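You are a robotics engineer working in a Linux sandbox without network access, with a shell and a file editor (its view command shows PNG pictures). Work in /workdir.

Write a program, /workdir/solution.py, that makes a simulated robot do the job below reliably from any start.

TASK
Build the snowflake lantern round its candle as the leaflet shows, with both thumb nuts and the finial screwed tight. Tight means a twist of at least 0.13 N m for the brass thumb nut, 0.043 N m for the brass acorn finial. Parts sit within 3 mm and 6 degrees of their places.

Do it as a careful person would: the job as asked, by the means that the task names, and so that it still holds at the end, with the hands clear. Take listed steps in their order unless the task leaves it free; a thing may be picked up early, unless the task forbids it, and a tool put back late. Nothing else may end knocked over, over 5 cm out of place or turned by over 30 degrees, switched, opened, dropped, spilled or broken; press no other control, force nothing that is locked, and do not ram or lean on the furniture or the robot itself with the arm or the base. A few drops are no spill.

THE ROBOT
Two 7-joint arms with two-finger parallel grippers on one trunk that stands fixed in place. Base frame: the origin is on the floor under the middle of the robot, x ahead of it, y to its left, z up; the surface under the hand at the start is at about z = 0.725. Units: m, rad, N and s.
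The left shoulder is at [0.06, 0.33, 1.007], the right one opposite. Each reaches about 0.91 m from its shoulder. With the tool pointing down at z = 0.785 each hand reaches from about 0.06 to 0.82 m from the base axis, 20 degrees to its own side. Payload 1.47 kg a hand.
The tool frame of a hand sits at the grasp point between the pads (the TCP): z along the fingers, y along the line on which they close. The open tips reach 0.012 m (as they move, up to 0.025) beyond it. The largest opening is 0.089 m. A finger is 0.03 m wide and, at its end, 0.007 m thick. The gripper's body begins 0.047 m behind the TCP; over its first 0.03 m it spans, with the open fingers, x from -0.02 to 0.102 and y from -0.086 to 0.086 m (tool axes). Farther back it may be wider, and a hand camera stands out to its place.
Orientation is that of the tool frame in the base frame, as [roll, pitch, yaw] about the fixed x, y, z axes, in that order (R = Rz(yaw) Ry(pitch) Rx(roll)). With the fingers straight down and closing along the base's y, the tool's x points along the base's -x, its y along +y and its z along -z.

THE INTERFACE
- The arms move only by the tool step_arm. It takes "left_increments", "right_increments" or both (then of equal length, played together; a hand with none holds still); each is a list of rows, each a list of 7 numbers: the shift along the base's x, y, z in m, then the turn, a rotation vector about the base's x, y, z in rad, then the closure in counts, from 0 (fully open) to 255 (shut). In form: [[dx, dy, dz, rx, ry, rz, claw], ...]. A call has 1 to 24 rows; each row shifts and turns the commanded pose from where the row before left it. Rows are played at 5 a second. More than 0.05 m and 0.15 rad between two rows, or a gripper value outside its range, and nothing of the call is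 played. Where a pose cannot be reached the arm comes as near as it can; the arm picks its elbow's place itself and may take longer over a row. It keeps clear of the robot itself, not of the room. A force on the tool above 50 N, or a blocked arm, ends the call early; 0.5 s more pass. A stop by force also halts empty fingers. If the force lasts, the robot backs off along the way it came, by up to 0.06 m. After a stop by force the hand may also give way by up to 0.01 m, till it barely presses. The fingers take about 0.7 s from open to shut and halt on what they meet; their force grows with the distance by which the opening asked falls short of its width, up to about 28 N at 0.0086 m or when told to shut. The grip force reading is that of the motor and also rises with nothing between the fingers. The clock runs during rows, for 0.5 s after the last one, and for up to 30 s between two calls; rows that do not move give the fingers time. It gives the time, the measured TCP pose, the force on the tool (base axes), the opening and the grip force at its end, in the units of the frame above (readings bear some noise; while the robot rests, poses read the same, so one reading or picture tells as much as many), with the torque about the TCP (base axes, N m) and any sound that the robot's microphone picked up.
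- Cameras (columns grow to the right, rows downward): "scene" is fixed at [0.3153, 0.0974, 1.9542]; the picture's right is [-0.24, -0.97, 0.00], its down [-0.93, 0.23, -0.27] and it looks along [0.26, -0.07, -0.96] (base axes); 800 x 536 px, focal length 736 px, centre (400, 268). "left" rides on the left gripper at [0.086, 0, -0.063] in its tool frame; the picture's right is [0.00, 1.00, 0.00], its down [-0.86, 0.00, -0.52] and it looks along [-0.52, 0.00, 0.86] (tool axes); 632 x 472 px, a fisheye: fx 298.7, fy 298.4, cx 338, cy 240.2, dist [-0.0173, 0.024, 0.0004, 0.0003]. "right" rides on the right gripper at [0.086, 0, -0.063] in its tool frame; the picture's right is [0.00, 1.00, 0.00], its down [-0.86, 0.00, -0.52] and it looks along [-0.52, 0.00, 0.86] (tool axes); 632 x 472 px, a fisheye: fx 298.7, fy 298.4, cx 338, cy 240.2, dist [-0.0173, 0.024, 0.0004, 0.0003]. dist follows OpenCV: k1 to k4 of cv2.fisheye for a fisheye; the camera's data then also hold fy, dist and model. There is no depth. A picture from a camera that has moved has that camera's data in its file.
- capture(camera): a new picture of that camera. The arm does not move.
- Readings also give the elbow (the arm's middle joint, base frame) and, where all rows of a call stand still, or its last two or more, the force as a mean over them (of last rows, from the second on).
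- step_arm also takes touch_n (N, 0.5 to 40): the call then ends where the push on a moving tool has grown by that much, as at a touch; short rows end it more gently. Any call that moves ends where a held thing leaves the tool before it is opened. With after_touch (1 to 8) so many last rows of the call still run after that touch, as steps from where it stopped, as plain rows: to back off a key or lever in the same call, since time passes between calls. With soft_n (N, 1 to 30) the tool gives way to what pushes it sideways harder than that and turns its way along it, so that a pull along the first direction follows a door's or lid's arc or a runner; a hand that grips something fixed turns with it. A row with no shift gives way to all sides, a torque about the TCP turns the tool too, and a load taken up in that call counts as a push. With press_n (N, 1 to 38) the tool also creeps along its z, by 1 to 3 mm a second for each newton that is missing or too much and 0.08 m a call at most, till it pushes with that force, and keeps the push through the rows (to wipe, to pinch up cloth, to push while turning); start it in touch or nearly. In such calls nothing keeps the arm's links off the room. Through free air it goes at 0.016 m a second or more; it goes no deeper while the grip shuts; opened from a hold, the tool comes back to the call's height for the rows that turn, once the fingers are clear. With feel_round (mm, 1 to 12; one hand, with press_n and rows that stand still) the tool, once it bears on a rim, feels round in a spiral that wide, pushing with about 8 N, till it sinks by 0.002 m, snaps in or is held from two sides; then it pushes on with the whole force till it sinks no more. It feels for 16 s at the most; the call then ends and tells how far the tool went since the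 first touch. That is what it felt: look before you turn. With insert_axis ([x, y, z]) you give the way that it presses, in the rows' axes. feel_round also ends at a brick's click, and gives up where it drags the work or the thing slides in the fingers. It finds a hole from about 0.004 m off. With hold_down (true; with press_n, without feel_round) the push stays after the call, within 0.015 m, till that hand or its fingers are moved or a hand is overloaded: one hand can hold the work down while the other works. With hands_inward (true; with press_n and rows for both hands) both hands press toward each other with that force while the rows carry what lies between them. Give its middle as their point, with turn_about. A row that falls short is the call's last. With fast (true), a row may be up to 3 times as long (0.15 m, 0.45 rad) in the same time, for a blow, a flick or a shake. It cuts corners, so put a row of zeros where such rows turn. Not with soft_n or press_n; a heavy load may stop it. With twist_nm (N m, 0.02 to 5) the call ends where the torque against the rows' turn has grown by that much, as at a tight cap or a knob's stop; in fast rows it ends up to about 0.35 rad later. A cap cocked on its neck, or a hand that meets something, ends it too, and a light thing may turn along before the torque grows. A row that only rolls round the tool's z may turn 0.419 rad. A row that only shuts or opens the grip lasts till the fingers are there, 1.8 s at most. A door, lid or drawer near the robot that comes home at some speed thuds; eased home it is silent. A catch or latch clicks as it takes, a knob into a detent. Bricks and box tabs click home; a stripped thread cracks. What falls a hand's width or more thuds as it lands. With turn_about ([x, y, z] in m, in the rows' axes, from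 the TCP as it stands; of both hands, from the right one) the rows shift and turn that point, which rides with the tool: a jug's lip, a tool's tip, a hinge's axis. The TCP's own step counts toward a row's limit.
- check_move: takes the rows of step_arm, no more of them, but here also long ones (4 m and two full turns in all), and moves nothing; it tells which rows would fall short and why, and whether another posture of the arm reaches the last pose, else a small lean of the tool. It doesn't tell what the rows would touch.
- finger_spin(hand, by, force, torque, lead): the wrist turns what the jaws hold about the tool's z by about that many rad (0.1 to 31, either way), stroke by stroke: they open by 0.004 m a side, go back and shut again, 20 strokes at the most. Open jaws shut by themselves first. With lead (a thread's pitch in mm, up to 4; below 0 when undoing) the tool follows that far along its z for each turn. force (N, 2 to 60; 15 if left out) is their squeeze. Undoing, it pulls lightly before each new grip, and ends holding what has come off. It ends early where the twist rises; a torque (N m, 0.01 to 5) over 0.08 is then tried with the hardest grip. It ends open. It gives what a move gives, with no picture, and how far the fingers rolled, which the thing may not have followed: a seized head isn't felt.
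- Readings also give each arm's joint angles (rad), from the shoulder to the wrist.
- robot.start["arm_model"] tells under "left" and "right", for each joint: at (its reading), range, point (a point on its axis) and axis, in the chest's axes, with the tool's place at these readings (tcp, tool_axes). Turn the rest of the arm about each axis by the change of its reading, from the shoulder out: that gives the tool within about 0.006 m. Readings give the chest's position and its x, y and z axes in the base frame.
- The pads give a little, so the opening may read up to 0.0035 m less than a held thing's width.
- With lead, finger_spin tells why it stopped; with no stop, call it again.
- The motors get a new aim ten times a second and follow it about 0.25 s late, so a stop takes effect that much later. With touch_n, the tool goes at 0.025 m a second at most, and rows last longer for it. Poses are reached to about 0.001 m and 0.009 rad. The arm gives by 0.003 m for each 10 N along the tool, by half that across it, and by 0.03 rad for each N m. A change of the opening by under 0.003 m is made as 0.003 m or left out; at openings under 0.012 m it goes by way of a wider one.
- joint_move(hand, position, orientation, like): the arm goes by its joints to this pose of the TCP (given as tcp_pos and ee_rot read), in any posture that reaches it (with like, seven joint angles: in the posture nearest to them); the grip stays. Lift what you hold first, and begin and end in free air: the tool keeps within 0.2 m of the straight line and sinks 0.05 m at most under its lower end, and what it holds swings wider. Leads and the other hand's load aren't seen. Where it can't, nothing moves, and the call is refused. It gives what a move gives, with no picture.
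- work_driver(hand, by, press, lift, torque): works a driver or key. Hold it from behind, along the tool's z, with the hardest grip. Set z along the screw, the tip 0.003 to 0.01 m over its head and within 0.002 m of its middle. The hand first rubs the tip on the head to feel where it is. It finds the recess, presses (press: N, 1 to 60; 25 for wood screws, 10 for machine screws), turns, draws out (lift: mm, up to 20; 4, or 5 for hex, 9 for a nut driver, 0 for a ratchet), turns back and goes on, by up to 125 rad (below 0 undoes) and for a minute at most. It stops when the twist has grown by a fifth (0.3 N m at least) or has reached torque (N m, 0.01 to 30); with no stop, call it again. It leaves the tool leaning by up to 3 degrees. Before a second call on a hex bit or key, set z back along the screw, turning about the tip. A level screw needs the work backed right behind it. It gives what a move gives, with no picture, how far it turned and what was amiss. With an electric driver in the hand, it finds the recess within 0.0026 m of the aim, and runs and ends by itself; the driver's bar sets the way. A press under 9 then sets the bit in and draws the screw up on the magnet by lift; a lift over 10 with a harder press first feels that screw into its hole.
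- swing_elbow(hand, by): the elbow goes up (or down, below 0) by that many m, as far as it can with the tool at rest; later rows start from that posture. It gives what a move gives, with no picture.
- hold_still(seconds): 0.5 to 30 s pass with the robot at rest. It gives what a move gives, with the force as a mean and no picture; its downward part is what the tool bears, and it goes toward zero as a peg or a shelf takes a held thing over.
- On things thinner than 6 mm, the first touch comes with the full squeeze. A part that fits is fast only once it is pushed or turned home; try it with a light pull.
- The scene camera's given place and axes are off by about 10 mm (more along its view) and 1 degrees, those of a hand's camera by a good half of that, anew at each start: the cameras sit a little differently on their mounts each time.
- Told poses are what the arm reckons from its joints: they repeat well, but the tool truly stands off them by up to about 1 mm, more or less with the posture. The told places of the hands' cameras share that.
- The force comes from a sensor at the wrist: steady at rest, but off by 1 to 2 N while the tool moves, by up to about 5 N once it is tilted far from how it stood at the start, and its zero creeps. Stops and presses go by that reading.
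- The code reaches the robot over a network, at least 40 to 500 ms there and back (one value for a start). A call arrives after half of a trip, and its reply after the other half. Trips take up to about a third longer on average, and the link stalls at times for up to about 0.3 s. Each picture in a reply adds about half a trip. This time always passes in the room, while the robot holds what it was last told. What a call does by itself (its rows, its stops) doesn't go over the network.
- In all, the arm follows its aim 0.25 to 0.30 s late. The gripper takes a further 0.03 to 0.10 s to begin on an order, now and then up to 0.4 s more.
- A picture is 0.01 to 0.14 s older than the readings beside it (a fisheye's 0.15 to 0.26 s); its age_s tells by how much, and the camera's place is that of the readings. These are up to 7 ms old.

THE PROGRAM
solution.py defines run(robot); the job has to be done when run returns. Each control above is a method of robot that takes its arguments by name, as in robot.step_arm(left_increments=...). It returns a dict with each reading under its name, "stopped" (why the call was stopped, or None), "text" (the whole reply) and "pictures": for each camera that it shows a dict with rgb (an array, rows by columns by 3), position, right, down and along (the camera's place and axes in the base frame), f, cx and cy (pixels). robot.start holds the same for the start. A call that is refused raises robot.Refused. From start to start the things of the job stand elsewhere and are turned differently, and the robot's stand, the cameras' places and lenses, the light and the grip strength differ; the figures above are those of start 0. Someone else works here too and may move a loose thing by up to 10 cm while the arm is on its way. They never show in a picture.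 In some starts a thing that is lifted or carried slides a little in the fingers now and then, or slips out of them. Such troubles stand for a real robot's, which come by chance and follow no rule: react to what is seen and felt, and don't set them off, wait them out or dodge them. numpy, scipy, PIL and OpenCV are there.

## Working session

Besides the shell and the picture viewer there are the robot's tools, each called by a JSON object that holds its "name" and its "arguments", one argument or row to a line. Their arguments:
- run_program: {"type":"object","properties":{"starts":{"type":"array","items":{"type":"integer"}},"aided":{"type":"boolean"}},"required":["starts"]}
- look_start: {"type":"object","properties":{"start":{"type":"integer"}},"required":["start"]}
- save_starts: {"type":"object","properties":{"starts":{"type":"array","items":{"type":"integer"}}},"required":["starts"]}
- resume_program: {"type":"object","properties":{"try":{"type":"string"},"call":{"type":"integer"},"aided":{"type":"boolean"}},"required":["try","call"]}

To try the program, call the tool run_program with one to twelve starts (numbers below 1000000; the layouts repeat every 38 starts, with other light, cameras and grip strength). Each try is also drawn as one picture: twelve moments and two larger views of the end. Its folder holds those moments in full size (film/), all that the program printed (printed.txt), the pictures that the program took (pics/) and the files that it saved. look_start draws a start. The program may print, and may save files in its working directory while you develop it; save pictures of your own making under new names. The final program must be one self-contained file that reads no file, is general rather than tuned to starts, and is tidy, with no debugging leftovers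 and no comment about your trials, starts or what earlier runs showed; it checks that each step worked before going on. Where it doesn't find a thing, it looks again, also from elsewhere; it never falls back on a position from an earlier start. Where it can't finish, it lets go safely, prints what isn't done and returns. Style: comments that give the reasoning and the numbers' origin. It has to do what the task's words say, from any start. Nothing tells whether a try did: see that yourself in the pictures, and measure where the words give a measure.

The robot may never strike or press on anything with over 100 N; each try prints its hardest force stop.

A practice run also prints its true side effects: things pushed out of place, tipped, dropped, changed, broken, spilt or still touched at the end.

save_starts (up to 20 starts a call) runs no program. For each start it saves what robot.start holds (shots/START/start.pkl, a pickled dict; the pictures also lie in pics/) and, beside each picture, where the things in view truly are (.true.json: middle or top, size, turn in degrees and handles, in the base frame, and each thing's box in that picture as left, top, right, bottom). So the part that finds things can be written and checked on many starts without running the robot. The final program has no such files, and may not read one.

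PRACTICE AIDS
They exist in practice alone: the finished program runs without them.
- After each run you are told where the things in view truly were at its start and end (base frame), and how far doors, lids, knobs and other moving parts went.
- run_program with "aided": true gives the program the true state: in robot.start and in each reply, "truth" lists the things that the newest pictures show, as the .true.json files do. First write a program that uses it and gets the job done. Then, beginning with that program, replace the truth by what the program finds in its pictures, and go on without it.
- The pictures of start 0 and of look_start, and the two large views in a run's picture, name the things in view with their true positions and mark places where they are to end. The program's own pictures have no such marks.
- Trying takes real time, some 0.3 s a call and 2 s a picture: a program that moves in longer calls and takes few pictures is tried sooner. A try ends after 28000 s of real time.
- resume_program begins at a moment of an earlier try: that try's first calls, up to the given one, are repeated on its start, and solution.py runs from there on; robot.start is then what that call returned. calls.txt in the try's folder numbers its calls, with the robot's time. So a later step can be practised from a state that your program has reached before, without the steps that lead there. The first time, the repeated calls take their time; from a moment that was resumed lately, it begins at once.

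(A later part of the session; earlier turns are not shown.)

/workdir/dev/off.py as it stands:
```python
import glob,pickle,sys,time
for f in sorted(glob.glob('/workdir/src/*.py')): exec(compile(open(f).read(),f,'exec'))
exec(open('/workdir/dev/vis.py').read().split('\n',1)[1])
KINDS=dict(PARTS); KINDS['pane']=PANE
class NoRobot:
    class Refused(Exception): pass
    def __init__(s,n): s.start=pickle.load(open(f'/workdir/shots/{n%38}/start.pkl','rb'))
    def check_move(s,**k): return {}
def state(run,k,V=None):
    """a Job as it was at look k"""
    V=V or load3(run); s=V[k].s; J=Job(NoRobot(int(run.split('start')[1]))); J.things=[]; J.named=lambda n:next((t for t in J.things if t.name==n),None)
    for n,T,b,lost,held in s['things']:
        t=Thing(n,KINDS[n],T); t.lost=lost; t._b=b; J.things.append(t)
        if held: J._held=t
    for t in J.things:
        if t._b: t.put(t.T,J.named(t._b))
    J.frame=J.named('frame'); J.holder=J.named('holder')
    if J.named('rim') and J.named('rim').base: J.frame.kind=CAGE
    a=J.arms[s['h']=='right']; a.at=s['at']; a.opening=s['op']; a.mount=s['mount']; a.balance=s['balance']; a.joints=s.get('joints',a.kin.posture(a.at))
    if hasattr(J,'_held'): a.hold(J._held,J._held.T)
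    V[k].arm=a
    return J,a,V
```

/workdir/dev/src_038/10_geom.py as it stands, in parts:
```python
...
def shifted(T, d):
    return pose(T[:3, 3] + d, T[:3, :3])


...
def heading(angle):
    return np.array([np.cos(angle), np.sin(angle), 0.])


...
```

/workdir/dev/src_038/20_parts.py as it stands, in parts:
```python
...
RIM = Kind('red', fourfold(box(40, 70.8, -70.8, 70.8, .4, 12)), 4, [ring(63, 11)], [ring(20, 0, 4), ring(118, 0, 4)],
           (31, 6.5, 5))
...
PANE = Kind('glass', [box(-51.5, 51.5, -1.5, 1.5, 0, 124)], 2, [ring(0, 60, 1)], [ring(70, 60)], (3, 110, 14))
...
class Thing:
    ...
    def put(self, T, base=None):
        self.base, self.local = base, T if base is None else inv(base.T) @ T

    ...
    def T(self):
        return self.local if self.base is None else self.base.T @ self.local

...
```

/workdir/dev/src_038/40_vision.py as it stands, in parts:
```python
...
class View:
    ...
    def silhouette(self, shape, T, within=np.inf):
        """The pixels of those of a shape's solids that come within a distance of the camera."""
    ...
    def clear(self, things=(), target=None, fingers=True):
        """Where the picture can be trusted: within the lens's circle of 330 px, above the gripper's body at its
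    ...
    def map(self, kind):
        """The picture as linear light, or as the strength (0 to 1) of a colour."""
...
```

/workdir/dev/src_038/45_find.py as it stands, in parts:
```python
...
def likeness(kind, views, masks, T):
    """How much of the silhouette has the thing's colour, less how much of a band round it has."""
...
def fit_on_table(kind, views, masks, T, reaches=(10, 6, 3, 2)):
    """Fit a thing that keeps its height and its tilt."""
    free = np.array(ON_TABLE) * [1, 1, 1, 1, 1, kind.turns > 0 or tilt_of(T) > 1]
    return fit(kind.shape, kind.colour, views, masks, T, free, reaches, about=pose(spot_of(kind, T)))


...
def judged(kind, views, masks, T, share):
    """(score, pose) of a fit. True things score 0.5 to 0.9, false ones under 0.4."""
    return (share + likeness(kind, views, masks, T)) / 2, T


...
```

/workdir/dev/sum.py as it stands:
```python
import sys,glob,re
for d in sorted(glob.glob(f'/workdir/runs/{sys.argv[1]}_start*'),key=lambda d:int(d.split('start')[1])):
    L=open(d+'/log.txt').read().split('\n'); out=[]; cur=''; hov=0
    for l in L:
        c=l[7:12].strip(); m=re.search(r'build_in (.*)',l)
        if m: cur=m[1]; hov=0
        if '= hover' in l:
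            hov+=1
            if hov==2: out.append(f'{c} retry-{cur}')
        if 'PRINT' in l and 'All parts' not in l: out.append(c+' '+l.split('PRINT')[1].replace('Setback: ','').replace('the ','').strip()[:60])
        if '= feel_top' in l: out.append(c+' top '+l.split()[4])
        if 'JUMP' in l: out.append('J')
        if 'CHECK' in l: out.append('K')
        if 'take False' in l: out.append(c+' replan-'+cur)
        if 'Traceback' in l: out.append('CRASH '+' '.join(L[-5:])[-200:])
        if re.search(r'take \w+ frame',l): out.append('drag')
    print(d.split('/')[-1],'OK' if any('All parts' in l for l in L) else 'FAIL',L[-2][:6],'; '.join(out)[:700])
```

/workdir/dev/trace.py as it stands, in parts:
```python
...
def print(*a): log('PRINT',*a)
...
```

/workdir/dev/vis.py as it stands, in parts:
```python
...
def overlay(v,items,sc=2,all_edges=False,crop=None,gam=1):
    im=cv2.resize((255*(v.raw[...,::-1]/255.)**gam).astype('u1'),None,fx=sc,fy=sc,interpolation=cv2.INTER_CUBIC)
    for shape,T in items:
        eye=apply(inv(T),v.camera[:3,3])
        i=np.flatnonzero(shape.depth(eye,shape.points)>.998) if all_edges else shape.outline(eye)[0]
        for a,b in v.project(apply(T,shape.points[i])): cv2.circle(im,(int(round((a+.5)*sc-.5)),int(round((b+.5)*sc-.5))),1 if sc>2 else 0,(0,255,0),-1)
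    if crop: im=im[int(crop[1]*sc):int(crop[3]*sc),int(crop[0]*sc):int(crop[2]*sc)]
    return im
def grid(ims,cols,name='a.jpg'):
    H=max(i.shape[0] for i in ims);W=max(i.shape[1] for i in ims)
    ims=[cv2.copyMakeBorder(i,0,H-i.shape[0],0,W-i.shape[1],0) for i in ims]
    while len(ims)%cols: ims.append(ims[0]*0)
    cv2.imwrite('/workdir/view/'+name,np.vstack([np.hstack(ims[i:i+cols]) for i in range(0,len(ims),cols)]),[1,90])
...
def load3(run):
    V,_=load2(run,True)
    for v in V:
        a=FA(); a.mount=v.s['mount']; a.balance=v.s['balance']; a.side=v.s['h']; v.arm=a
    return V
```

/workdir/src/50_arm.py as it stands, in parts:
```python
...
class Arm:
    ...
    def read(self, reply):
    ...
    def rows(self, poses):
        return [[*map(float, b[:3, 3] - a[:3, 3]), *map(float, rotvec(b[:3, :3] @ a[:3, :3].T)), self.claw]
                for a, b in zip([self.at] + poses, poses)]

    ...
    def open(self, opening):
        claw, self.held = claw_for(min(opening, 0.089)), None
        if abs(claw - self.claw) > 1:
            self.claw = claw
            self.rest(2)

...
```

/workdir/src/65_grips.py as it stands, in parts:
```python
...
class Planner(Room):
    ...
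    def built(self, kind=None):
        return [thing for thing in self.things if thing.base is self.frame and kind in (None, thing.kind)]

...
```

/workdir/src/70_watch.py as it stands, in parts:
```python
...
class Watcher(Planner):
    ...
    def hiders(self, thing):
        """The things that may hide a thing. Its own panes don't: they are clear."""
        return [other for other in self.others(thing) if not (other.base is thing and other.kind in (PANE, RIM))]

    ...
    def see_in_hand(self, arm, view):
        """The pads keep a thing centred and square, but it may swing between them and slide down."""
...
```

```bash
cd /workdir; python dev/sum.py 044; awk '/build_in pane/{n++} n>=4' runs/044_start143/log.txt | cut -c1-230 | head -130
```

```text
044_start133 OK 1320.9 J; c153 retry-pane
044_start134 OK 1251.6 
044_start135 OK 1315.1 c151 retry-pane; c250 replan-other nut; c254 other nut is not where it was
044_start136 OK 1194.4 drag; c171 retry-pane
044_start137 OK 1187.9 
044_start138 OK 1285.1 drag; c204 retry-pane; c286 replan-rim; c318 nut is not where it was
044_start139 OK 1189.8 c151 retry-pane; c191 retry-pane; c209 pane slipped out of fingers; c234 retry-pane; c251 top -0.0002
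044_start140 OK 1150.0 c152 retry-pane; c172 top -0.0001; c201 retry-pane; c238 retry-pane
044_start141 OK 1223.5 c135 retry-pane; c242 retry-pane
044_start142 OK 1538.7 c130 retry-pane; c274 other nut slipped out of fingers; c355 other nut slipped out of fingers; c407 other nut is not where it was; c544 finial slipped out of fingers
044_start143 FAIL  585.8 drag; c179 top -0.0004; c213 retry-pane; c301 frame is not where it was; c303 right arm did not get to end of its path: stopped in row 12 ; c305 right arm did not get to end of its path: stopped in row 4 (; c307 right arm did not get to end of its path: stopped in row 5 (; c309 right arm did not get to end of its path: stopped in row 9 (; c311 right arm did not get to end of its path: stopped in row 12 ; c313 right arm did not get to end of its path: stopped in row 13 ; c316 right arm did not get to end of its path: it fell short; c320 rim did not come to rest on table; c325 rim did not come to rest on table; c330 rim did not come to rest on table; c335 rim did not come to rest on table; c35
044_start144 OK 1195.0 c129 retry-pane; c160 retry-pane; c363 roof is not where it was
 455.3 c256  build_in pane
 455.3 c256   take left pane <0.5596 0.0637 0.8521 y-81.5 t0.0>
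 455.3 c256    park right
 459.6 c260     look 33 left <0.5599 0.0638 0.9201 y-81.5 t0.1>
 459.6 c260    = see 0.0011 holder <0.6303 0.0748 0.7250 y-81.7 t0.0> ttilt 0 err [-0.7, -1.2, 0.0] yaw 0.3 
 461.1 c262     look 34 left <0.5588 0.0637 0.8901 y-81.5 t0.1>
 461.1 c262    = see 0.0008 holder <0.6306 0.0747 0.7250 y-81.4 t0.0> ttilt 0 err [-0.4, -1.3, 0.0] yaw 0.6 
 472.7 c271   = take True op 0.0027 
 472.7 c271   bring left
 472.7 c271    park right
 477.1 c274    look 35 left <0.4127 -0.0666 1.0301 y2.9 t0.1>
 477.1 c274    = see_in_hand None grasp [-0.1, 0.0, 121.4] tilt 0.1  ttilt 0 err [-0.6, -0.7, -0.3] yaw -0.1 
 477.1 c274    = see 0.0013 frame <0.4157 -0.1237 0.7250 y93.1 t0.0> ttilt 0 err [-1.3, -1.7, -12.0] yaw 0.1 
 477.1 c274   = bring <0.0560 -0.0000 0.0200 y-90.0 t0.0>  
 477.1 c274   set_in left <0.4127 -0.0678 0.7450 y3.1 t0.0> 0.1500 0.0010
 480.6 c277    = hover True <0.4129 -0.0676 1.0219 y3.3 t0.1> 
 489.1 c279    = lower False (0.0340)<0.4129 -0.0678 0.9868 y3.3 t0.1>[-0.8 -0.1 -0.8] foot 0.8654 
 496.6 c281    = lower False (0.1164,0.0040,8)<0.4133 -0.0678 0.8704 y3.3 t0.2>[1.4 1.4 0.3] foot 0.7490 
 498.6 c282     STOP in row 7 (left hand): the force on the tool changed by as much [0.4133, -0.0677, 0.8664] [0.7, 0.6, 0.4] [0.01, 0.0, -0.01] {}
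 498.6 c282    = lower True (0.0090)<0.4133 -0.0677 0.8664 y3.3 t0.2>[0.7 0.6 0.4] foot 0.7450 
 501.3 c284  build_in rim
 501.3 c284   take right rim <0.7121 -0.5048 0.7519 y25.7 t0.0>
 501.3 c284    park left
 508.6 c288    swing_elbow {'hand': 'right', 'by': 0.02}
 512.7 c291     look 36 right <0.7119 -0.5042 0.8267 y25.6 t0.2>
 512.7 c291    = see 0.0009 rim <0.6873 -0.4546 0.7250 y25.6 t0.0> ttilt 0 err [-0.7, -0.6, 0.0] yaw -0.4 
 514.1 c293     look 37 right <0.7110 -0.5046 0.7965 y25.6 t0.2>
 514.1 c293    = see 0.0002 rim <0.6872 -0.4546 0.7250 y25.6 t0.0> ttilt 0 err [-0.8, -0.6, 0.0] yaw -0.4 
 522.2 c298   = take True op 0.0308 
 522.2 c298   bring right
 522.2 c298    park left
 526.9 c301    look 38 right <0.3413 -0.1280 0.9793 y92.8 t0.2>
 526.9 c301    = see_in_hand None grasp [0.6, -55.5, 27.0] tilt 0.6  ttilt 0 err [-0.1, -0.1, 0.2] yaw -0.3 
 526.9 c301     = enter False frame <0.4157 -0.1237 0.7250 y93.1 t0.0> ttilt 0 err [-1.3, -1.7, -12.0] yaw 0.1 
 526.9 c301  PRINT Setback: the frame is not where it was
 526.9 c301  recover
 526.9 c301   park left
 526.9 c301   put_back right
 526.9 c301    put_down right <0.5284 -0.1129 0.7520 y120.0 t0.5>
 530.7 c303     STOP in row 12 (right hand): the force on the tool passed its limit [0.5423, -0.1158, 0.8341] [-3.9, -2.6, 4.5] [-0.06, -0.03, -0.19] {'stops so far': '1, the hardest at 55 N'}
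 530.7 c303  PRINT Setback: the right arm did not get to the end of its path: stopped in row 12 (right hand): the force on the tool passed its limit at 55 N (the readings are from after the stop); the commanded pose is now the mea
 530.7 c303  recover
 530.7 c303   park left
 530.7 c303   put_back right
 530.7 c303    put_down right <0.4484 -0.0929 0.7520 y120.0 t0.5>
 532.2 c305     STOP in row 4 (right hand): the force on the tool passed its limit  [0.4842, -0.0953, 0.8329] [-0.3, -0.7, -0.5] [0.11, -0.12, 0.0] {'stops so far': '2, the hardest at 57 N'}
 532.2 c305  PRINT Setback: the right arm did not get to the end of its path: stopped in row 4 (right hand): the force on the tool passed its limit at 57 N (the readings are from after the stop); the commanded pose is now the meas
 532.2 c305  recover
 532.2 c305   park left
 532.2 c305   put_back right
 532.2 c305    put_down right <0.4284 -0.0724 0.7520 y150.0 t0.5>
 534.0 c307     STOP in row 5 (right hand): the force on the tool passed its limit  [0.4518, -0.0675, 0.8341] [0.3, 0.0, -0.9] [0.05, 0.01, -0.01] {'stops so far': '3, the hardest at 57 N'}
 534.0 c307  PRINT Setback: the right arm did not get to the end of its path: stopped in row 5 (right hand): the force on the tool passed its limit at 52 N (the readings are from after the stop); the commanded pose is now the meas
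 534.0 c307  recover
 534.0 c307   park left
 534.0 c307   put_back right
 534.0 c307    put_down right <0.4555 -0.1207 0.7520 y90.0 t0.5>
 537.0 c309     STOP in row 9 (right hand): the arm was blocked (hand on something  [0.4755, -0.1081, 0.8327] [0.1, -1.8, 2.1] [-0.01, 0.15, 0.08] {'stops so far': '4, the hardest at 57 N'}
 537.0 c309  PRINT Setback: the right arm did not get to the end of its path: stopped in row 9 (right hand): the arm was blocked (hand on something outside); the commanded pose is now the measured one
 537.0 c309  recover
 537.0 c309   park left
 537.0 c309   put_back right
 537.0 c309    put_down right <0.4008 -0.0647 0.7520 y-180.0 t0.5>
 539.9 c311     STOP in row 12 (right hand): the force on the tool passed its limit [0.4266, -0.0688, 0.8316] [-2.0, -2.9, 1.0] [0.13, -0.15, -0.14] {'stops so far': '5, the hardest at 57 N'}
 539.9 c311  PRINT Setback: the right arm did not get to the end of its path: stopped in row 12 (right hand): the force on the tool passed its limit at 56 N (the readings are from after the stop); the commanded pose is now the mea
 539.9 c311  recover
 539.9 c311   park left
 539.9 c311   put_back right
 539.9 c311    put_down right <0.4477 -0.1483 0.7520 y60.0 t0.5>
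 543.1 c313     STOP in row 13 (right hand): the force on the tool passed its limit [0.4565, -0.1259, 0.8256] [1.3, -3.5, 4.2] [-0.1, 0.29, 0.29] {'stops so far': '6, the hardest at 57 N'}
 543.1 c313  PRINT Setback: the right arm did not get to the end of its path: stopped in row 13 (right hand): the force on the tool passed its limit at 50 N (the readings are from after the stop); the commanded pose is now the mea
 543.1 c313  recover
 543.1 c313   park left
 543.1 c313   put_back right
 543.1 c313    put_down right <0.4272 -0.1683 0.7520 y30.0 t0.5>
 546.3 c316  PRINT Setback: the right arm did not get to the end of its path: it fell short
 546.3 c316  recover
 546.3 c316   park left
 546.3 c316   put_back right
 546.3 c316    put_down right <0.4484 -0.0129 0.7520 y120.0 t0.5>
 551.5 c319     look 39 right <0.4513 -0.0087 0.7983 y118.5 t1.7>
 551.5 c319     = see_in_hand None grasp [0.6, -55.5, 27.0] tilt 1.3  ttilt 50 err [-30.9, 9.0, -40.1] yaw -8.5 
 552.8 c320     STOP in row 2 (right hand): the force on the tool changed by as muc [0.4513, -0.0082, 0.7973] [2.0, 0.4, -0.2] [0.03, 0.17, -0.03] {'stops so far': '6, the hardest at 57 N'}
 552.8 c320  PRINT Setback: the rim did not come to rest on the table
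 552.8 c320  recover
 554.2 c321   park left
 554.2 c321   put_back right
 554.2 c321    put_down right <0.4484 0.0071 0.7520 y120.0 t0.5>
 555.4 c324     look 40 right <0.4484 0.0062 0.7965 y119.7 t0.4>
 555.4 c324     = see_in_hand None grasp [0.6, -55.5, 27.0] tilt 0.1  ttilt 50 err [-30.0, 7.4, -40.8] yaw -8.3 
 556.8 c325     STOP in row 3 (right hand): the force on the tool changed by as muc [0.4488, 0.0068, 0.7946] [1.2, -0.1, 0.8] [0.05, 0.19, 0.0] {'stops so far': '6, the hardest at 57 N'}
 556.8 c325  PRINT Setback: the rim did not come to rest on the table
 556.8 c325  recover
 558.2 c326   park left
 558.2 c326   put_back right
 558.2 c326    put_down right <0.4484 0.0071 0.7520 y120.0 t0.5>
 559.4 c329     look 41 right <0.4488 0.0060 0.7969 y120.1 t0.6>
 559.4 c329     = see_in_hand None grasp [0.6, -55.5, 27.0] tilt 0.3  ttilt 50 err [-30.5, 6.9, -40.3] yaw -7.9 
 560.9 c330     STOP in row 3 (right hand): the force on the tool changed by as muc [0.4492, 0.0072, 0.7935] [1.7, 0.0, -0.3] [0.04, 0.16, -0.01] {'stops so far': '6, the hardest at 57 N'}
 560.9 c330  PRINT Setback: the rim did not come to rest on the table
 560.9 c330  recover
 562.3 c331   park left
 562.3 c331   put_back right
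 562.3 c331    put_down right <0.4484 0.0071 0.7520 y120.0 t0.5>
 563.5 c334     look 42 right <0.4485 0.0069 0.7971 y120.1 t0.6>
 563.5 c334     = see_in_hand None grasp [0.6, -55.5, 27.0] tilt 0.1  ttilt 50 err [-30.7, 6.8, -40.3] yaw -7.9 
 564.9 c335     STOP in row 3 (right hand): the force on the tool changed by as muc [0.4492, 0.0068, 0.7942] [1.8, 0.3, 0.3] [0.0, 0.16, -0.02] {'stops so far': '6, the hardest at 57 N'}
 564.9 c335  PRINT Setback: the rim did not come to rest on the table
 564.9 c335  recover for_good=True
 566.4 c336   park left
 566.4 c336   put_back right
 566.4 c336    put_down right <0.4484 0.0071 0.7520 y120.0 t0.5>
 567.5 c339     look 43 right <0.4482 0.0076 0.7971 y120.0 t0.6>
 567.5 c339     = see_in_hand None grasp [0.6, -55.5, 27.0] tilt 0.1  ttilt 50 err [-30.1, 7.6, -40.2] yaw -8.0 
 569.0 c340     STOP in row 3 (right hand): the force on the tool changed by as muc [0.4496, 0.0073, 0.7933] [2.0, 0.3, 0.4] [0.02, 0.19, -0.04] {'stops so far': '6, the hardest at 57 N'}
 569.0 c340  recover for_good=True
 570.5 c341   park left
 570.5 c341   put_back right
 570.5 c341    put_down right <0.4484 0.0071 0.7520 y120.0 t0.5>
 571.6 c344     look 44 right <0.4483 0.0057 0.7969 y120.0 t0.5>
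 571.6 c344     = see_in_hand None grasp [0.6, -55.5, 27.0] tilt 0.1  ttilt 50 err [-31.0, 6.7, -40.4] yaw -8.0 
 573.1 c345     STOP in row 3 (right hand): the force on the tool changed by as muc [0.4495, 0.0061, 0.7934] [2.3, -0.2, -0.1] [0.04, 0.2, 0.03] {'stops so far': '6, the hardest at 57 N'}
 573.1 c345  recover for_good=True
 574.6 c346   park left
 574.6 c346   put_back right
 574.6 c346    put_down right <0.4484 0.0071 0.7520 y120.0 t0.5>
 575.8 c349     look 45 right <0.4488 0.0064 0.7961 y119.9 t0.6>
 575.8 c349     = see_in_hand None grasp [0.6, -55.5, 27.0] tilt 0.1  ttilt 50 err [-30.6, 7.5, -40.2] yaw -8.2 
 577.2 c350     STOP in row 3 (right hand): the force on the tool changed by as muc [0.4493, 0.0064, 0.7935] [2.0, 0.4, -0.1] [0.01, 0.19, -0.03] {'stops so far': '6, the hardest at 57 N'}
 577.2 c350  park left
```

View /workdir/runs/044_start143/film.png

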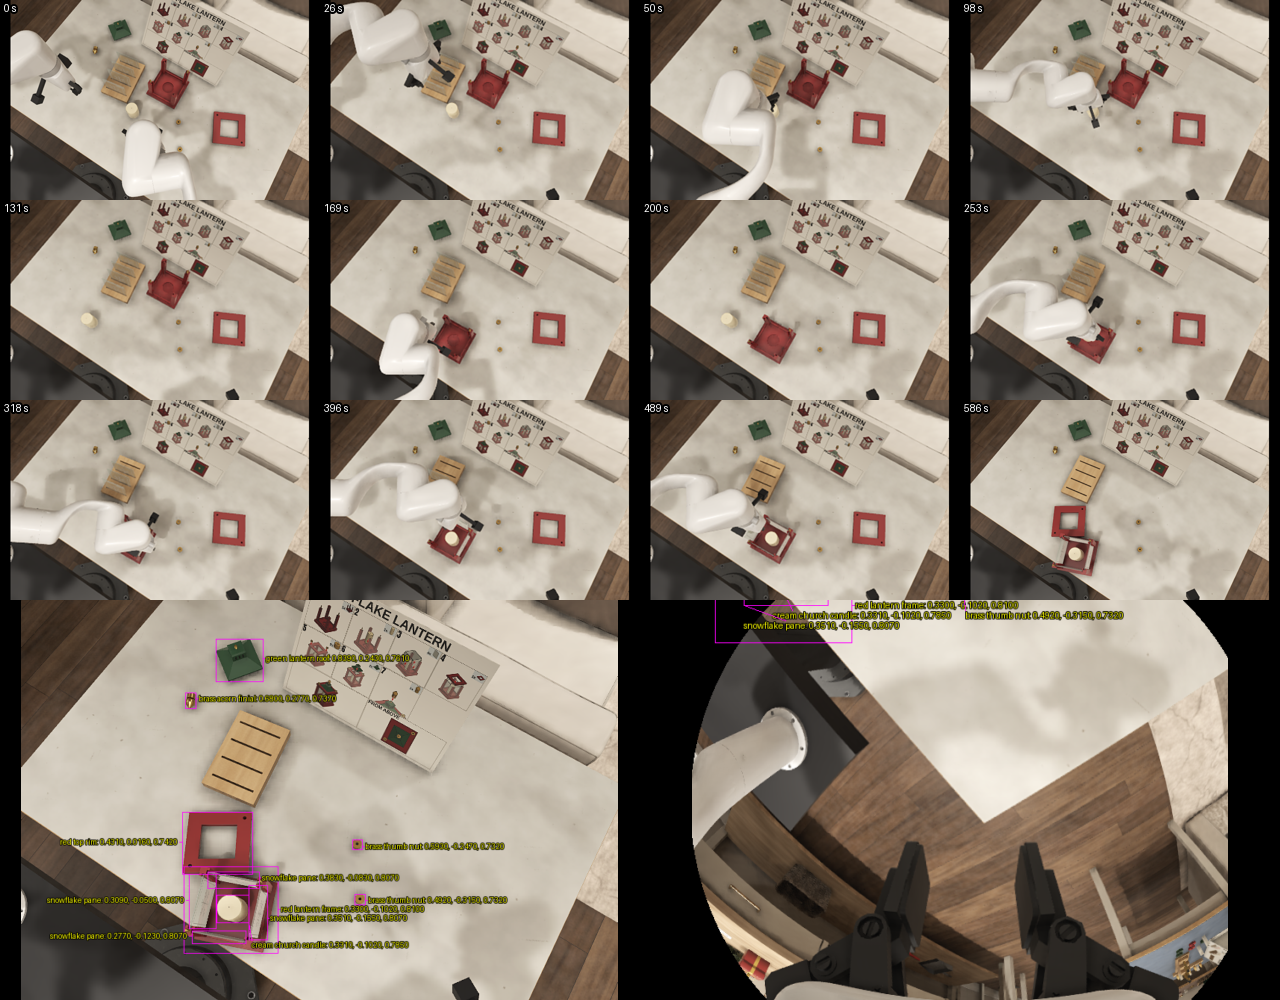

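```bash
cd /workdir && cat src/45_find.py; cat > dev/t43.py <<'E'
exec(open('/workdir/dev/off.py').read())
J,a,V=state('044_start143',38); v=V[38]; J.see_in_hand(a,v)
f=J.frame; m=[v.clear(J.hiders(f),f)]
r=fit_on_table(f.kind,[v],m,f.T,(14,8,4,2,2)); print(r[1],np.round(r[0][:3,3]-f.T[:3,3],4), likeness(f.kind,[v],m,r[0]), judged(f.kind,[v],m,*r)[0])
im=overlay(v,[(f.kind.shape,f.T),(RIM.shape,a.held.T)],1); grid([im,np.dstack([(v.map('red')*255).astype('u1')]*2+[(m[0]*120).astype('u1')])],2)
E
python dev/t43.py
```

```text
# ---------------------------------------------------------------- finding things

ON_TABLE = [0.03, 0.03, 0, 0, 0, .4]   # how far a fit may shift and turn a thing that stands on the table


def lying(kind):
    """A round thing on its side, with its middle over the origin and its top toward +x.
    The finial rests on its foot and its wider acorn, which lifts its axis by 4.7 degrees."""
    R = rotation([0, np.pi / 2 - np.radians(4.7) * (kind is FINIAL), 0])
    low = (kind.shape.points @ R.T)[:, 2].min()
    return pose((-kind.height / 2, 0, -low), R)


def spot_of(kind, T):
    """The point of the table under a thing's middle."""
    return apply(T, kind.height / 2 * UP) * [1, 1, 0] + TABLE * UP


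def turned_over(kind, T):
    return T @ pose(kind.height * UP, np.diag([1, -1, -1]))


def around(p, reach=0.15):
    """An area round a point; someone may move a thing by 0.1 m."""
    return p[0] - reach, p[0] + reach, p[1] - reach, p[1] + reach


def sweep(kind, views, masks, area, yaw=0., step=None):
    """Spots of an area (x0, x1, y0, y1) where the pictures agree that the thing's colour fills its core and is
    missing from its halo, the best first. What is printed on the leaflet lies at another spot in each picture."""
    step = step or np.clip(kind.radius / 6, 3 * MM, 6 * MM)
    spots = np.stack(np.meshgrid(np.arange(*area[:2], step), np.arange(*area[2:], step), [TABLE]), -1)[:, :, 0]
    points = apply(upright(0, 0, 0, yaw), np.r_[kind.core, kind.halo])
    core = np.arange(len(points)) < len(kind.core)
    total, weight = 0, .3   # a spot that hardly any picture shows scores low
    for view, clear in zip(views, masks):
        uv = view.project((spots[:, :, None] + points).astype(np.float32))
        seen = lookup(clear, uv)
        if kind in (CANDLE, NUT):   # where its top is burnt out it has no colour
            seen[..., core] &= ~view.burnt(uv[:, :, core])
        colour = lookup(view.map(kind.colour), uv)
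        colour[..., ~core] = np.maximum(colour[..., ~core], .7 * lookup(view.map('other'), uv[:, :, ~core]))
        colour *= seen
        inner, outer = (colour[..., k].sum(2) / np.maximum(1, seen[..., k].sum(2)) for k in (core, ~core))
        share = seen[..., core].mean(2) ** 2 * (seen[..., ~core].mean(2) > .3)
        share = share * np.minimum(1, 0.45 / np.linalg.norm(spots - view.camera[:3, 3], axis=2)) ** 3
        total, weight = total + share * (inner - outer), weight + share
    score = ndimage.gaussian_filter(total / weight, .7)
    peak = (score == ndimage.maximum_filter(score, 7)) & (score > .2)
    return sorted(zip(score[peak], spots[peak]), key=lambda found: -found[0])


def likeness(kind, views, masks, T):
    """How much of the silhouette has the thing's colour, less how much of a band round it has."""
    inner, outer = [[0.]], [[0.]]
    for view, clear in zip(views, masks):
        shape, colour = view.silhouette(kind.shape, T), view.map(kind.colour)
        band = cv2.distanceTransform(1 - shape, cv2.DIST_L2, 3)
        inner.append(colour[clear & (band == 0)])
        outer.append(colour[clear & (band > 1) & (band < 2 + min(12, .2 * len(inner[-1]) ** .5))])
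    return np.concatenate(inner).mean() - np.concatenate(outer).mean()


def fit_on_table(kind, views, masks, T, reaches=(10, 6, 3, 2)):
    """Fit a thing that keeps its height and its tilt."""
    free = np.array(ON_TABLE) * [1, 1, 1, 1, 1, kind.turns > 0 or tilt_of(T) > 1]
    return fit(kind.shape, kind.colour, views, masks, T, free, reaches, about=pose(spot_of(kind, T)))


def fit_freely(kind, views, masks, T, reaches=(14, 10, 6, 3, 2), spread=(0.02, .3)):
    return fit(kind.shape, kind.colour, views, masks, T, np.repeat(spread, 3), reaches,
               about=pose(apply(T, kind.height / 2 * UP)))


def judged(kind, views, masks, T, share):
    """(score, pose) of a fit. True things score 0.5 to 0.9, false ones under 0.4."""
    return (share + likeness(kind, views, masks, T)) / 2, T


def best_of(scored):
    return max(scored, key=lambda pair: pair[0], default=(0., None))


def nearest_views(views, masks, spot, count=3):
    """The pictures that show a spot best: from near by, in the clear, and not burnt out."""
    near = np.argsort([np.linalg.norm(view.camera[:3, 3] - spot) + 9 * ~lookup(clear, view.project(spot))
                       + .3 * view.burnt(view.project(spot + ring(6, 14))).mean()
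                       for view, clear in zip(views, masks)])[:count]
    return [views[k] for k in near], [masks[k] for k in near]


def hole(view, T, middle):
    """By how much the 6 mm hole at a point of a part's face is darker than what is round it (a logarithm)."""
    uv = view.project(apply(T, middle + np.r_[ring(2, 0), ring(7.5, 0)]))
    light = np.log(view.sample('light', uv)[:, 0] + .01)
    return np.median(light[8:]) - light[:8]


def identify(kind, views, masks, spot, lies):
    """The score and the best pose on the table for a kind of thing near a spot. lies: whether it is expected on its
    side, or None."""
    def fitted(T):
        score, T = judged(kind, *shown, *fit_on_table(kind, *shown, T))
        return score - .12 * (lies not in (None, tilt_of(T) > 1)), T

    def likeliest(yaws, rest):
        return sorted(yaws, key=lambda yaw: -likeness(kind, *shown, upright(*spot, yaw) @ rest))

    def bore(T):
        return np.mean([np.clip(hole(view, T, kind.height * UP * (apply(inv(T), view.camera[:3, 3])[2] > 0)), 0, 1)
                        for view in shown[0]])

    shown = nearest_views(views, masks, spot)
    if kind.turns:
        yaws = likeliest(np.arange(0, 2 * np.pi / kind.turns, np.pi / 12), np.eye(4))
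        return best_of(fitted(upright(*spot, yaw)) for yaw in yaws[:2])
    fits = [fitted(upright(*spot))]
    for _ in range(2):   # the axis is only found at the right spot, and that only by a fit
        axis = likeliest(np.arange(12) * np.pi / 12, lying(kind))[0]
        fits += [fitted(upright(*spot, axis + k * np.pi) @ lying(kind)) for k in range(2 if kind is FINIAL else 1)]
        spot = spot_of(kind, best_of(fits[1:])[1])
    # From 45 degrees above, only its bore tells a standing nut from a lying one.
    return max(fits, key=lambda found: found[0] + (.2 * bore(found[1]) if kind is NUT else 0))


def tumbled(kind, views, others, area, floor):
    """The score and the best pose for a thing that may lie any way over a floor. Poses are bred from the best of a
    random lot, till one has all its points on the thing's colour in all pictures. What is hidden counts a little."""
    random, middle = np.random.default_rng(0), kind.height / 2 * UP
    points = random.choice(kind.shape.points, 40) - middle
    masks = [view.clear(others if floor == TABLE else ()) for view in views]   # nothing hides the lantern's top
    low, high = np.array([(area[0], area[2], floor), (area[1], area[3], floor + 0.1)])
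    p, R = random.uniform(low, high, (20000, 3)), Rotation.random(20000, random).as_matrix()
    for spread in np.geomspace(1, .08, 12):
        placed = (p[:, None] + points @ R.transpose(0, 2, 1)).astype(np.float32)
        score = -20 * np.maximum(0, floor - placed[..., 2].min(1))
        for view, clear in zip(views, masks):
            colour = cv2.GaussianBlur(np.where(clear, view.map(kind.colour), .15), (0, 0), 8 * spread)
            score += lookup(colour, view.project(placed)).mean(1) / len(views)
        order = np.argsort(-score)
        T = pose(p[order[0]], R[order[0]]) @ pose(-middle)
        parents = np.repeat(order[:150], 20)
        p = p[parents] + random.normal(0, 0.015 * spread, (len(parents), 3))
        R = Rotation.from_rotvec(random.normal(0, .4 * spread, (len(parents), 3))).as_matrix() @ R[parents]
    if kind is RIM and T[2, 2] < 0:   # its two faces are alike
        T = turned_over(kind, T)
    shown = nearest_views(views, [view.clear(others, Thing('', kind, T)) for view in views], apply(T, middle), 4)
    return judged(kind, *shown, *fit_freely(kind, *shown, T))


def find_leaflet(views, masks, area):
    """It faces the robot. Gives its score and its pose."""
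    def best(area, degrees, step):
        return best_of((score + .2, upright(*spot, yaw)) for yaw in np.radians(degrees)
                       for score, spot in sweep(LEAFLET, views, masks, area, yaw, step)[:1])

    score, T = best(area, np.arange(-12, 13, 4), 6 * MM)
    if T is None:
        return score, T
    return best(around(T[:3, 3], 0.02), np.degrees(yaw_of(T)) + np.arange(-3, 4), 2 * MM)


def find(thing, views, others, area):
    """The pose of a thing in an area, or None."""
    kind, masks = thing.kind, [view.clear(others) for view in views]
    if kind is LEAFLET:
        score, T = find_leaflet(views, masks, area)
        return T if score > .45 else None
    # Through its panes the frame's colour is too pale for the sweep, but it is likely to be where it was.
    spots = [thing.T[:3, 3]] * (kind in (FRAME, CAGE) and bool(thing.T[:3, 3].any()))
    spots += [spot for _, spot in sweep(kind, views, masks, area)[:3 if kind.turns else 4]]
    # Things may lie right in front of the leaflet or lean on it; brass is not mistaken for its print.
    others = [other for other in others if other.kind is not LEAFLET]
    rival, found = {NUT: FINIAL, FINIAL: NUT}.get(kind), []
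    if rival:
        masks = [view.clear(others) for view in views]
    for spot in spots:
        score, T = identify(kind, views, masks, spot, None if thing.fell else thing.lies)
        if not rival or identify(rival, views, masks, spot, rival is FINIAL)[0] < score + .05:
            found.append((score, T))
    if thing.fell and kind in (RIM, ROOF):
        tops = [(around(other.middle, 0.08), TABLE + POST_TOP) for other in others if other.kind in (FRAME, CAGE)]
        for place in [(area, TABLE), *tops]:
            score, T = tumbled(kind, views, others, *place)
            if Thing('', kind, T).askew:
                found.append((score - .04, T))
    score, T = best_of(found)
    return T if score > .45 else None


def turn_to_marks(kind, views, masks, T):
    """The frame's studs and the rim's holes lie on the diagonal from (-x, -y) to (x, y): turn T so."""
    marks = []
    for corner in np.array([(1, 1, 0), (-1, 1, 0), (-1, -1, 0), (1, -1, 0)]) * POST_AT:
        seen = [0.]
        for view, clear in zip(views, masks):
            if kind is RIM:   # a hole may be darker or, where the table shows through it, lighter
                uv = view.project(apply(T, corner + ring(7.5, 12)))
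                mark = abs(hole(view, T, corner + 12 * MM * UP)).mean()
            else:
                uv = view.project(apply(T, corner + np.r_[ring(1, 156, 4), ring(1, 164, 4)]))
                mark = view.sample('brass', uv).mean()
            seen += [mark] if lookup(clear, uv).all() else []
        marks.append(np.sum(seen) / max(1, len(seen) - .5))
    return T if marks[0] + marks[2] >= marks[1] + marks[3] else T @ upright(0, 0, 0, np.pi / 2)


def nearest_turn(kind, T, old):
    """Of the poses that look like T, the one that is turned least from the old one."""
    if kind is NUT and T[:3, 2] @ old[:3, 2] < -.5:
        return turned_over(kind, T)
    return max((T @ upright(0, 0, 0, 2 * np.pi * k / kind.turns) for k in range(kind.turns)),
               key=lambda P: np.trace(P[:3, :3] @ old[:3, :3].T), default=T)
0.44019138755980863 [0.0014 0.0003 0.    ] 0.5540384681175975 0.49711492783870304
```

View /workdir/view/a.jpg

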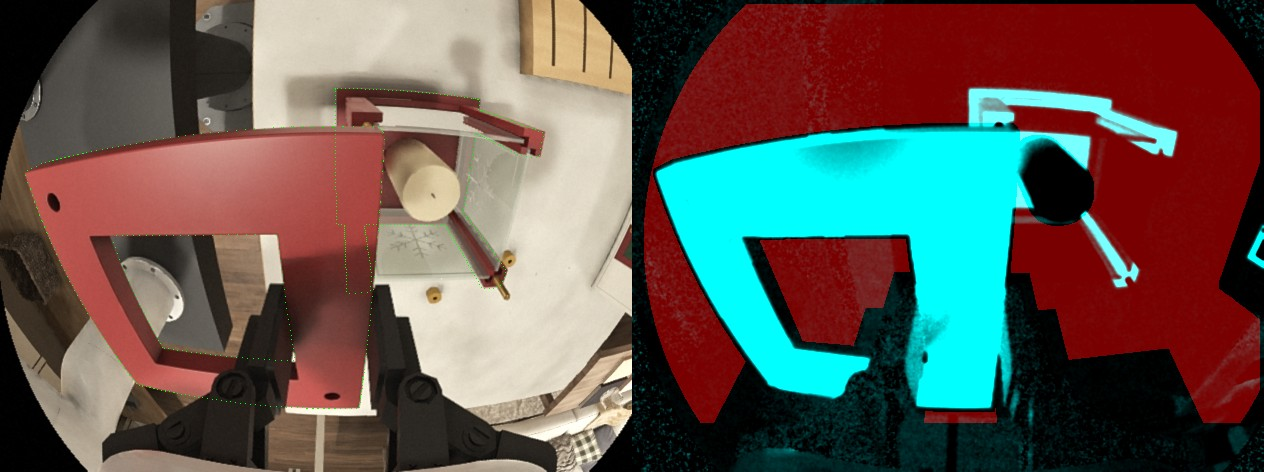

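```bash
cd /workdir && cat > dev/t44.py <<'E'
exec(open('/workdir/dev/off.py').read())
rng=np.random.default_rng(0); rows={}
for d in sorted(glob.glob('/workdir/runs/'+sys.argv[1])):
    run=d.split('/')[-1]; V=load3(run); last=None
    for k,v in enumerate(V):
        s=v.s; held=[t for t in s['things'] if t[4]]
        if not held: continue
        J,a,_=state(run,k,V); f=J.frame
        tr=[x for x in s['truth'] if 'frame' in x['name']]
        if not tr or f.lost or np.linalg.norm((a.at-f.T)[:2,3])>.2 or a.at[2,3]<.9 or np.linalg.norm((np.array(tr[0]['centre'])-f.middle)[:2])>.006: continue
        key=(held[0][0].split()[-1],len(J.built(PANE)))
        if key==last: continue
        last=key
        m=[v.clear(J.hiders(f),f)]; m2=m[0].copy()
        for p in J.built(PANE): m2&=v.silhouette(PANE.shape,p.T)==0
        row=[]
        for sh in (0,rng.uniform(.025,.1)):
            T0=shifted(f.T,sh*heading(rng.uniform(0,7)))
            if sh:
                f.put(T0); m=[v.clear(J.hiders(f),f)]; m2=m[0].copy()
                for p in J.built(PANE): m2&=v.silhouette(PANE.shape,p.T)==0
            r=fit_on_table(f.kind,[v],m,T0,(14,8,4,2,2))
            r2=fit_on_table(f.kind,[v],[m2],T0,(14,8,4,2,2))
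            e=[np.linalg.norm((np.array(tr[0]['centre'])-x[0][:3,3])[:2])*1e3 for x in (r,r2)]
            row+=[judged(f.kind,[v],m,*r)[0],judged(f.kind,[v],[m2],*r2)[0],*e]
        rows.setdefault(key,[]).append(row)
for key,r in sorted(rows.items()):
    r=np.array(r); far=r[:,6]>5
    print(key,len(r),'true min/mean',np.round(r[:,:2].min(0),2),np.round(r[:,:2].mean(0),2),'err',np.round(r[:,2:4].mean(0),2),np.round(r[:,2:4].max(0),1),'false max',np.round(r[far,4].max(initial=0),2),np.round(r[r[:,7]>5,5].max(initial=0),2))
E
python dev/t44.py '0[34][48]_start*'
```

```text
('candle', 0) 24 true min/mean [0.88 0.88] [0.93 0.93] err [0.8 0.8] [1.9 1.9] false max 0.42 0.42
('finial', 4) 21 true min/mean [0.76 0.76] [0.95 0.94] err [1.01 1.01] [2. 2.] false max 0.41 0.42
('nut', 4) 22 true min/mean [0.72 0.76] [0.81 0.94] err [0.85 0.84] [2.6 2.6] false max 0.34 0.39
('pane', 0) 24 true min/mean [0.89 0.89] [0.93 0.93] err [1.01 1.01] [2.5 2.5] false max 0.42 0.42
('pane', 1) 23 true min/mean [0.8  0.87] [0.87 0.91] err [1.03 1.01] [2.2 2.1] false max 0.37 0.41
('pane', 2) 23 true min/mean [0.73 0.83] [0.8 0.9] err [0.92 0.89] [1.7 1.6] false max 0.22 0.44
('pane', 3) 23 true min/mean [0.57 0.83] [0.74 0.9 ] err [1.01 1.01] [2.2 2.1] false max 0.44 0.35
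('rim', 4) 23 true min/mean [0.5  0.83] [0.65 0.91] err [0.96 1.06] [2.3 2.3] false max 0.36 0.49
('roof', 4) 21 true min/mean [0.76 0.75] [0.92 0.92] err [1. 1.] [2.5 2.5] false max 0.46 0.45
```

```bash
cd /workdir && grep -h "= see " runs/0[1-4]*/log.txt | awk '$5>0.012 {print $6}' | sort | uniq -c; grep -h "is not where" runs/0[1-4]*/log.txt | sed 's/.*Setback: //' | sort | uniq -c; grep -H "= see 0.0[1-9]" runs/0[1-4]*/log.txt | grep -E " (frame|holder) " | cut -c1-150 | head -20
```

```text
     12 candle
     16 finial
      3 frame
      4 nut
     14 other
      3 rim
      6 roof
      1 the finial is not where it was
      1 the frame is not where it was
      2 the nut is not where it was
      3 the other nut is not where it was
      2 the roof is not where it was
runs/032_start21/log.txt:1197.5 c509    = see 0.0159 frame <0.5570 -0.1635 0.7250 y17.5 t0.0> ttilt 0 err [0.0, 1.5, -6.0] yaw -0.5 
runs/032_start24/log.txt: 894.1 c373    = see 0.0245 frame <0.4157 -0.0952 0.7250 y89.3 t0.0> ttilt 0 err [-0.3, -0.2, -6.0] yaw 0.3 
runs/032_start32/log.txt: 974.8 c429    = see 0.0115 frame <0.5532 0.0146 0.7250 y92.5 t0.0> ttilt 0 err [-0.8, 0.6, -6.0] yaw -0.5 
runs/037_start119/log.txt: 711.1 c325    = see 0.0140 frame <0.3932 -0.1426 0.7250 y13.4 t0.0> ttilt 0 err [0.2, -0.6, -6.0] yaw 0.4 
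```

```bash
cd /workdir && for d in runs/044_start*; do awk '/build_in (other )?nut/{f=1} f' $d/log.txt | awk '/set_on_stud/{g=1; printf "| "} /screw/{g=0} g' | grep -E "^\||= lower|feel|sank|press|first touch" | sed -E 's/.*set_on_stud.*/|/; s/.*= lower (True|False).*foot 0.([0-9.]+)/\2/; s/.*STOP.*first touch.: (\[[^]]*\]).*/F\1/' | tr '\n' ' '; echo; done; grep -h SPIN runs/044_start13[34]/log.txt | sed -E "s/.*'hand': '(.).*'by': ([0-9.]+).*rolled': ([0-9.]+), 'strokes': ([0-9]+)/\1 \2 \3 \4/" | cut -c1-150
```

```text
| 8890  | 8888  | 9422  
| 8890  | 8943  | 9425  
| 8891  | 8942  | 9422  
| 8890  | 8949  F[-0.0026, -0.0006, -0.006] | 9437  
| 8891  | 8891  | 9458  
| 8892  | 8889  | 9422  
| 8889  | 8890  | 9419  
| 8887  | 8951  F[-0.0025, -0.0007, -0.006] | 9490  
| 8950  F[-0.0016, -0.0012, -0.006] | 8889  | 9457  
| 8949  F[-0.0011, 0.0022, -0.006] | 8893  | 9428  

| 8893  | 8890  | 9422  
l 31 19.722 7} [0.4909, -0.0242, 0.9161] [-0.11, -0.03, 0.01] [0.122, 0.403, 0.656, 1.759, -0.279, 1.066, -2.648]
l 25.278 17.453 7} [0.4896, -0.0246, 0.912] [-0.11, -0.05, 0.01] [0.031, 0.454, 0.773, 1.744, -0.344, 1.096, -3.028]
l 7.825000000000003 1.78 4} [0.4899, -0.0241, 0.9125] [-0.09, -0.03, 0.01] [0.426, 0.354, 0.3, 1.758, -0.115, 1.052, -0.054]
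r 31 16.93 6} [0.6422, -0.067, 0.9152] [-0.11, -0.16, 0.01] [0.553, 0.641, -0.195, 1.304, 0.143, 1.211, 2.625]
r 28.07 17.104 6} [0.6413, -0.0673, 0.9126] [-0.03, -0.17, 0.02] [0.653, 0.654, -0.332, 1.311, 0.208, 1.213, 2.803]
r 10.966000000000001 3.648 3} [0.6419, -0.0669, 0.9113] [-0.05, -0.08, 0.02] [0.511, 0.639, -0.127, 1.309, 0.086, 1.201, 1.663]
r 31 17.279 7} [0.5648, -0.046, 0.9695] [0.0, -0.08, 0.0] [-1.709, -1.044, 1.55, 1.475, 1.052, 1.641, 2.56]
r 27.721 17.453 7} [0.5648, -0.0459, 0.9657] [-0.07, -0.19, 0.0] [-1.688, -1.054, 1.543, 1.499, 1.056, 1.614, 2.672]
r 10.268 2.74 4} [0.5658, -0.0471, 0.9653] [-0.05, -0.15, 0.0] [-1.901, -0.564, 2.173, 1.534, 0.478, 1.299, 0.367]
l 31 17.977 7} [0.5069, -0.171, 0.9162] [0.09, -0.02, -0.01] [0.501, 0.902, 0.682, 0.993, -0.532, 1.412, -2.81]
l 27.023 19.338 8} [0.5076, -0.1716, 0.912] [0.13, 0.01, 0.0] [0.602, 0.841, 0.443, 1.026, -0.335, 1.342, -1.606]
l 31 18.5 7} [0.4009, -0.0528, 0.9154] [0.07, 0.02, 0.0] [0.265, 0.23, 0.613, 1.958, -0.141, 0.995, -2.691]
l 26.5 17.104 6} [0.4004, -0.0531, 0.9129] [0.05, 0.08, 0.0] [0.199, 0.253, 0.693, 1.951, -0.187, 1.007, -2.754]
l 9.396 2.356 4} [0.4008, -0.0532, 0.9123] [0.11, -0.01, 0.0] [0.279, 0.234, 0.602, 1.96, -0.148, 0.991, 0.068]
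r 31 18.675 7} [0.452, -0.1116, 0.9679] [-0.06, -0.05, 0.01] [0.127, -0.077, 0.375, 2.119, 0.023, 1.087, 2.721]
r 26.325 16.93 6} [0.4536, -0.1121, 0.9669] [-0.08, -0.05, 0.02] [0.169, -0.063, 0.325, 2.107, 0.035, 1.1, 2.698]
r 9.394999999999996 1.972 3} [0.453, -0.1122, 0.9651] [-0.05, -0.05, 0.01] [0.257, -0.065, 0.243, 2.117, 0.021, 1.087, -0.192]
```

```bash
cd /workdir && grep -H "Setback" runs/0[2-4]*/log.txt | grep -v "start128\|044_start143\|038_start126" | sed 's/.*Setback: //' | cut -c1-70 | sort | uniq -c | sort -rn; grep -n "others(" src/*.py
```

```text
     25 no way to bring the other nut to its place
     22 no free way for the right arm
     17 no free way for the left arm
     12 the pane has not been found
      9 the rim slipped out of the fingers
      9 no way to bring the rim to its place
      8 the pane met something on its way down
      8 staged
      7 the other nut slipped out of the fingers
      6 the other nut does not find its stud
      6 the frame has not been found
      6 no way to bring the finial to its place
      6 a move is out of the reach of the right arm
      4 the roof slipped out of the fingers
      4 the pane slipped out of the fingers
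      4 the nut slipped out of the fingers
      3 the other nut is not where it was
      3 the candle does not go into its seat
      2 the roof is not where it was
      2 the pane does not go into its seat
      2 the other nut is upside down
      2 the nut is not where it was
      2 the left arm fell short of its path
      2 the candle slipped out of the fingers
      2 a move is out of the reach of the left arm
      1 the right arm was stopped: stopped in row 6 (right hand): the arm was 
      1 the other nut has not been found
      1 the nut did not come tight
      1 the finial slipped out of the fingers
      1 the finial is not where it was
      1 the fingers did not close on the nut as they should
src/60_plan.py:13:    def others(self, *but):
src/60_plan.py:19:        for thing in self.others(*but):
src/60_plan.py:89:        tops = [apply(t.T, t.kind.skin)[:, 2].max() for t in self.others(arm.held) if t.kind is not LEAFLET]
src/65_grips.py:160:                found = [thing for thing in loose if thing in self.others()]
src/65_grips.py:327:                blockers = [thing for thing in self.others(frame, *self.built())
src/70_watch.py:18:        return [other for other in self.others(thing) if not (other.base is thing and other.kind in (PANE, RIM))]
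src/80_job.py:102:            if thing not in self.others():
```

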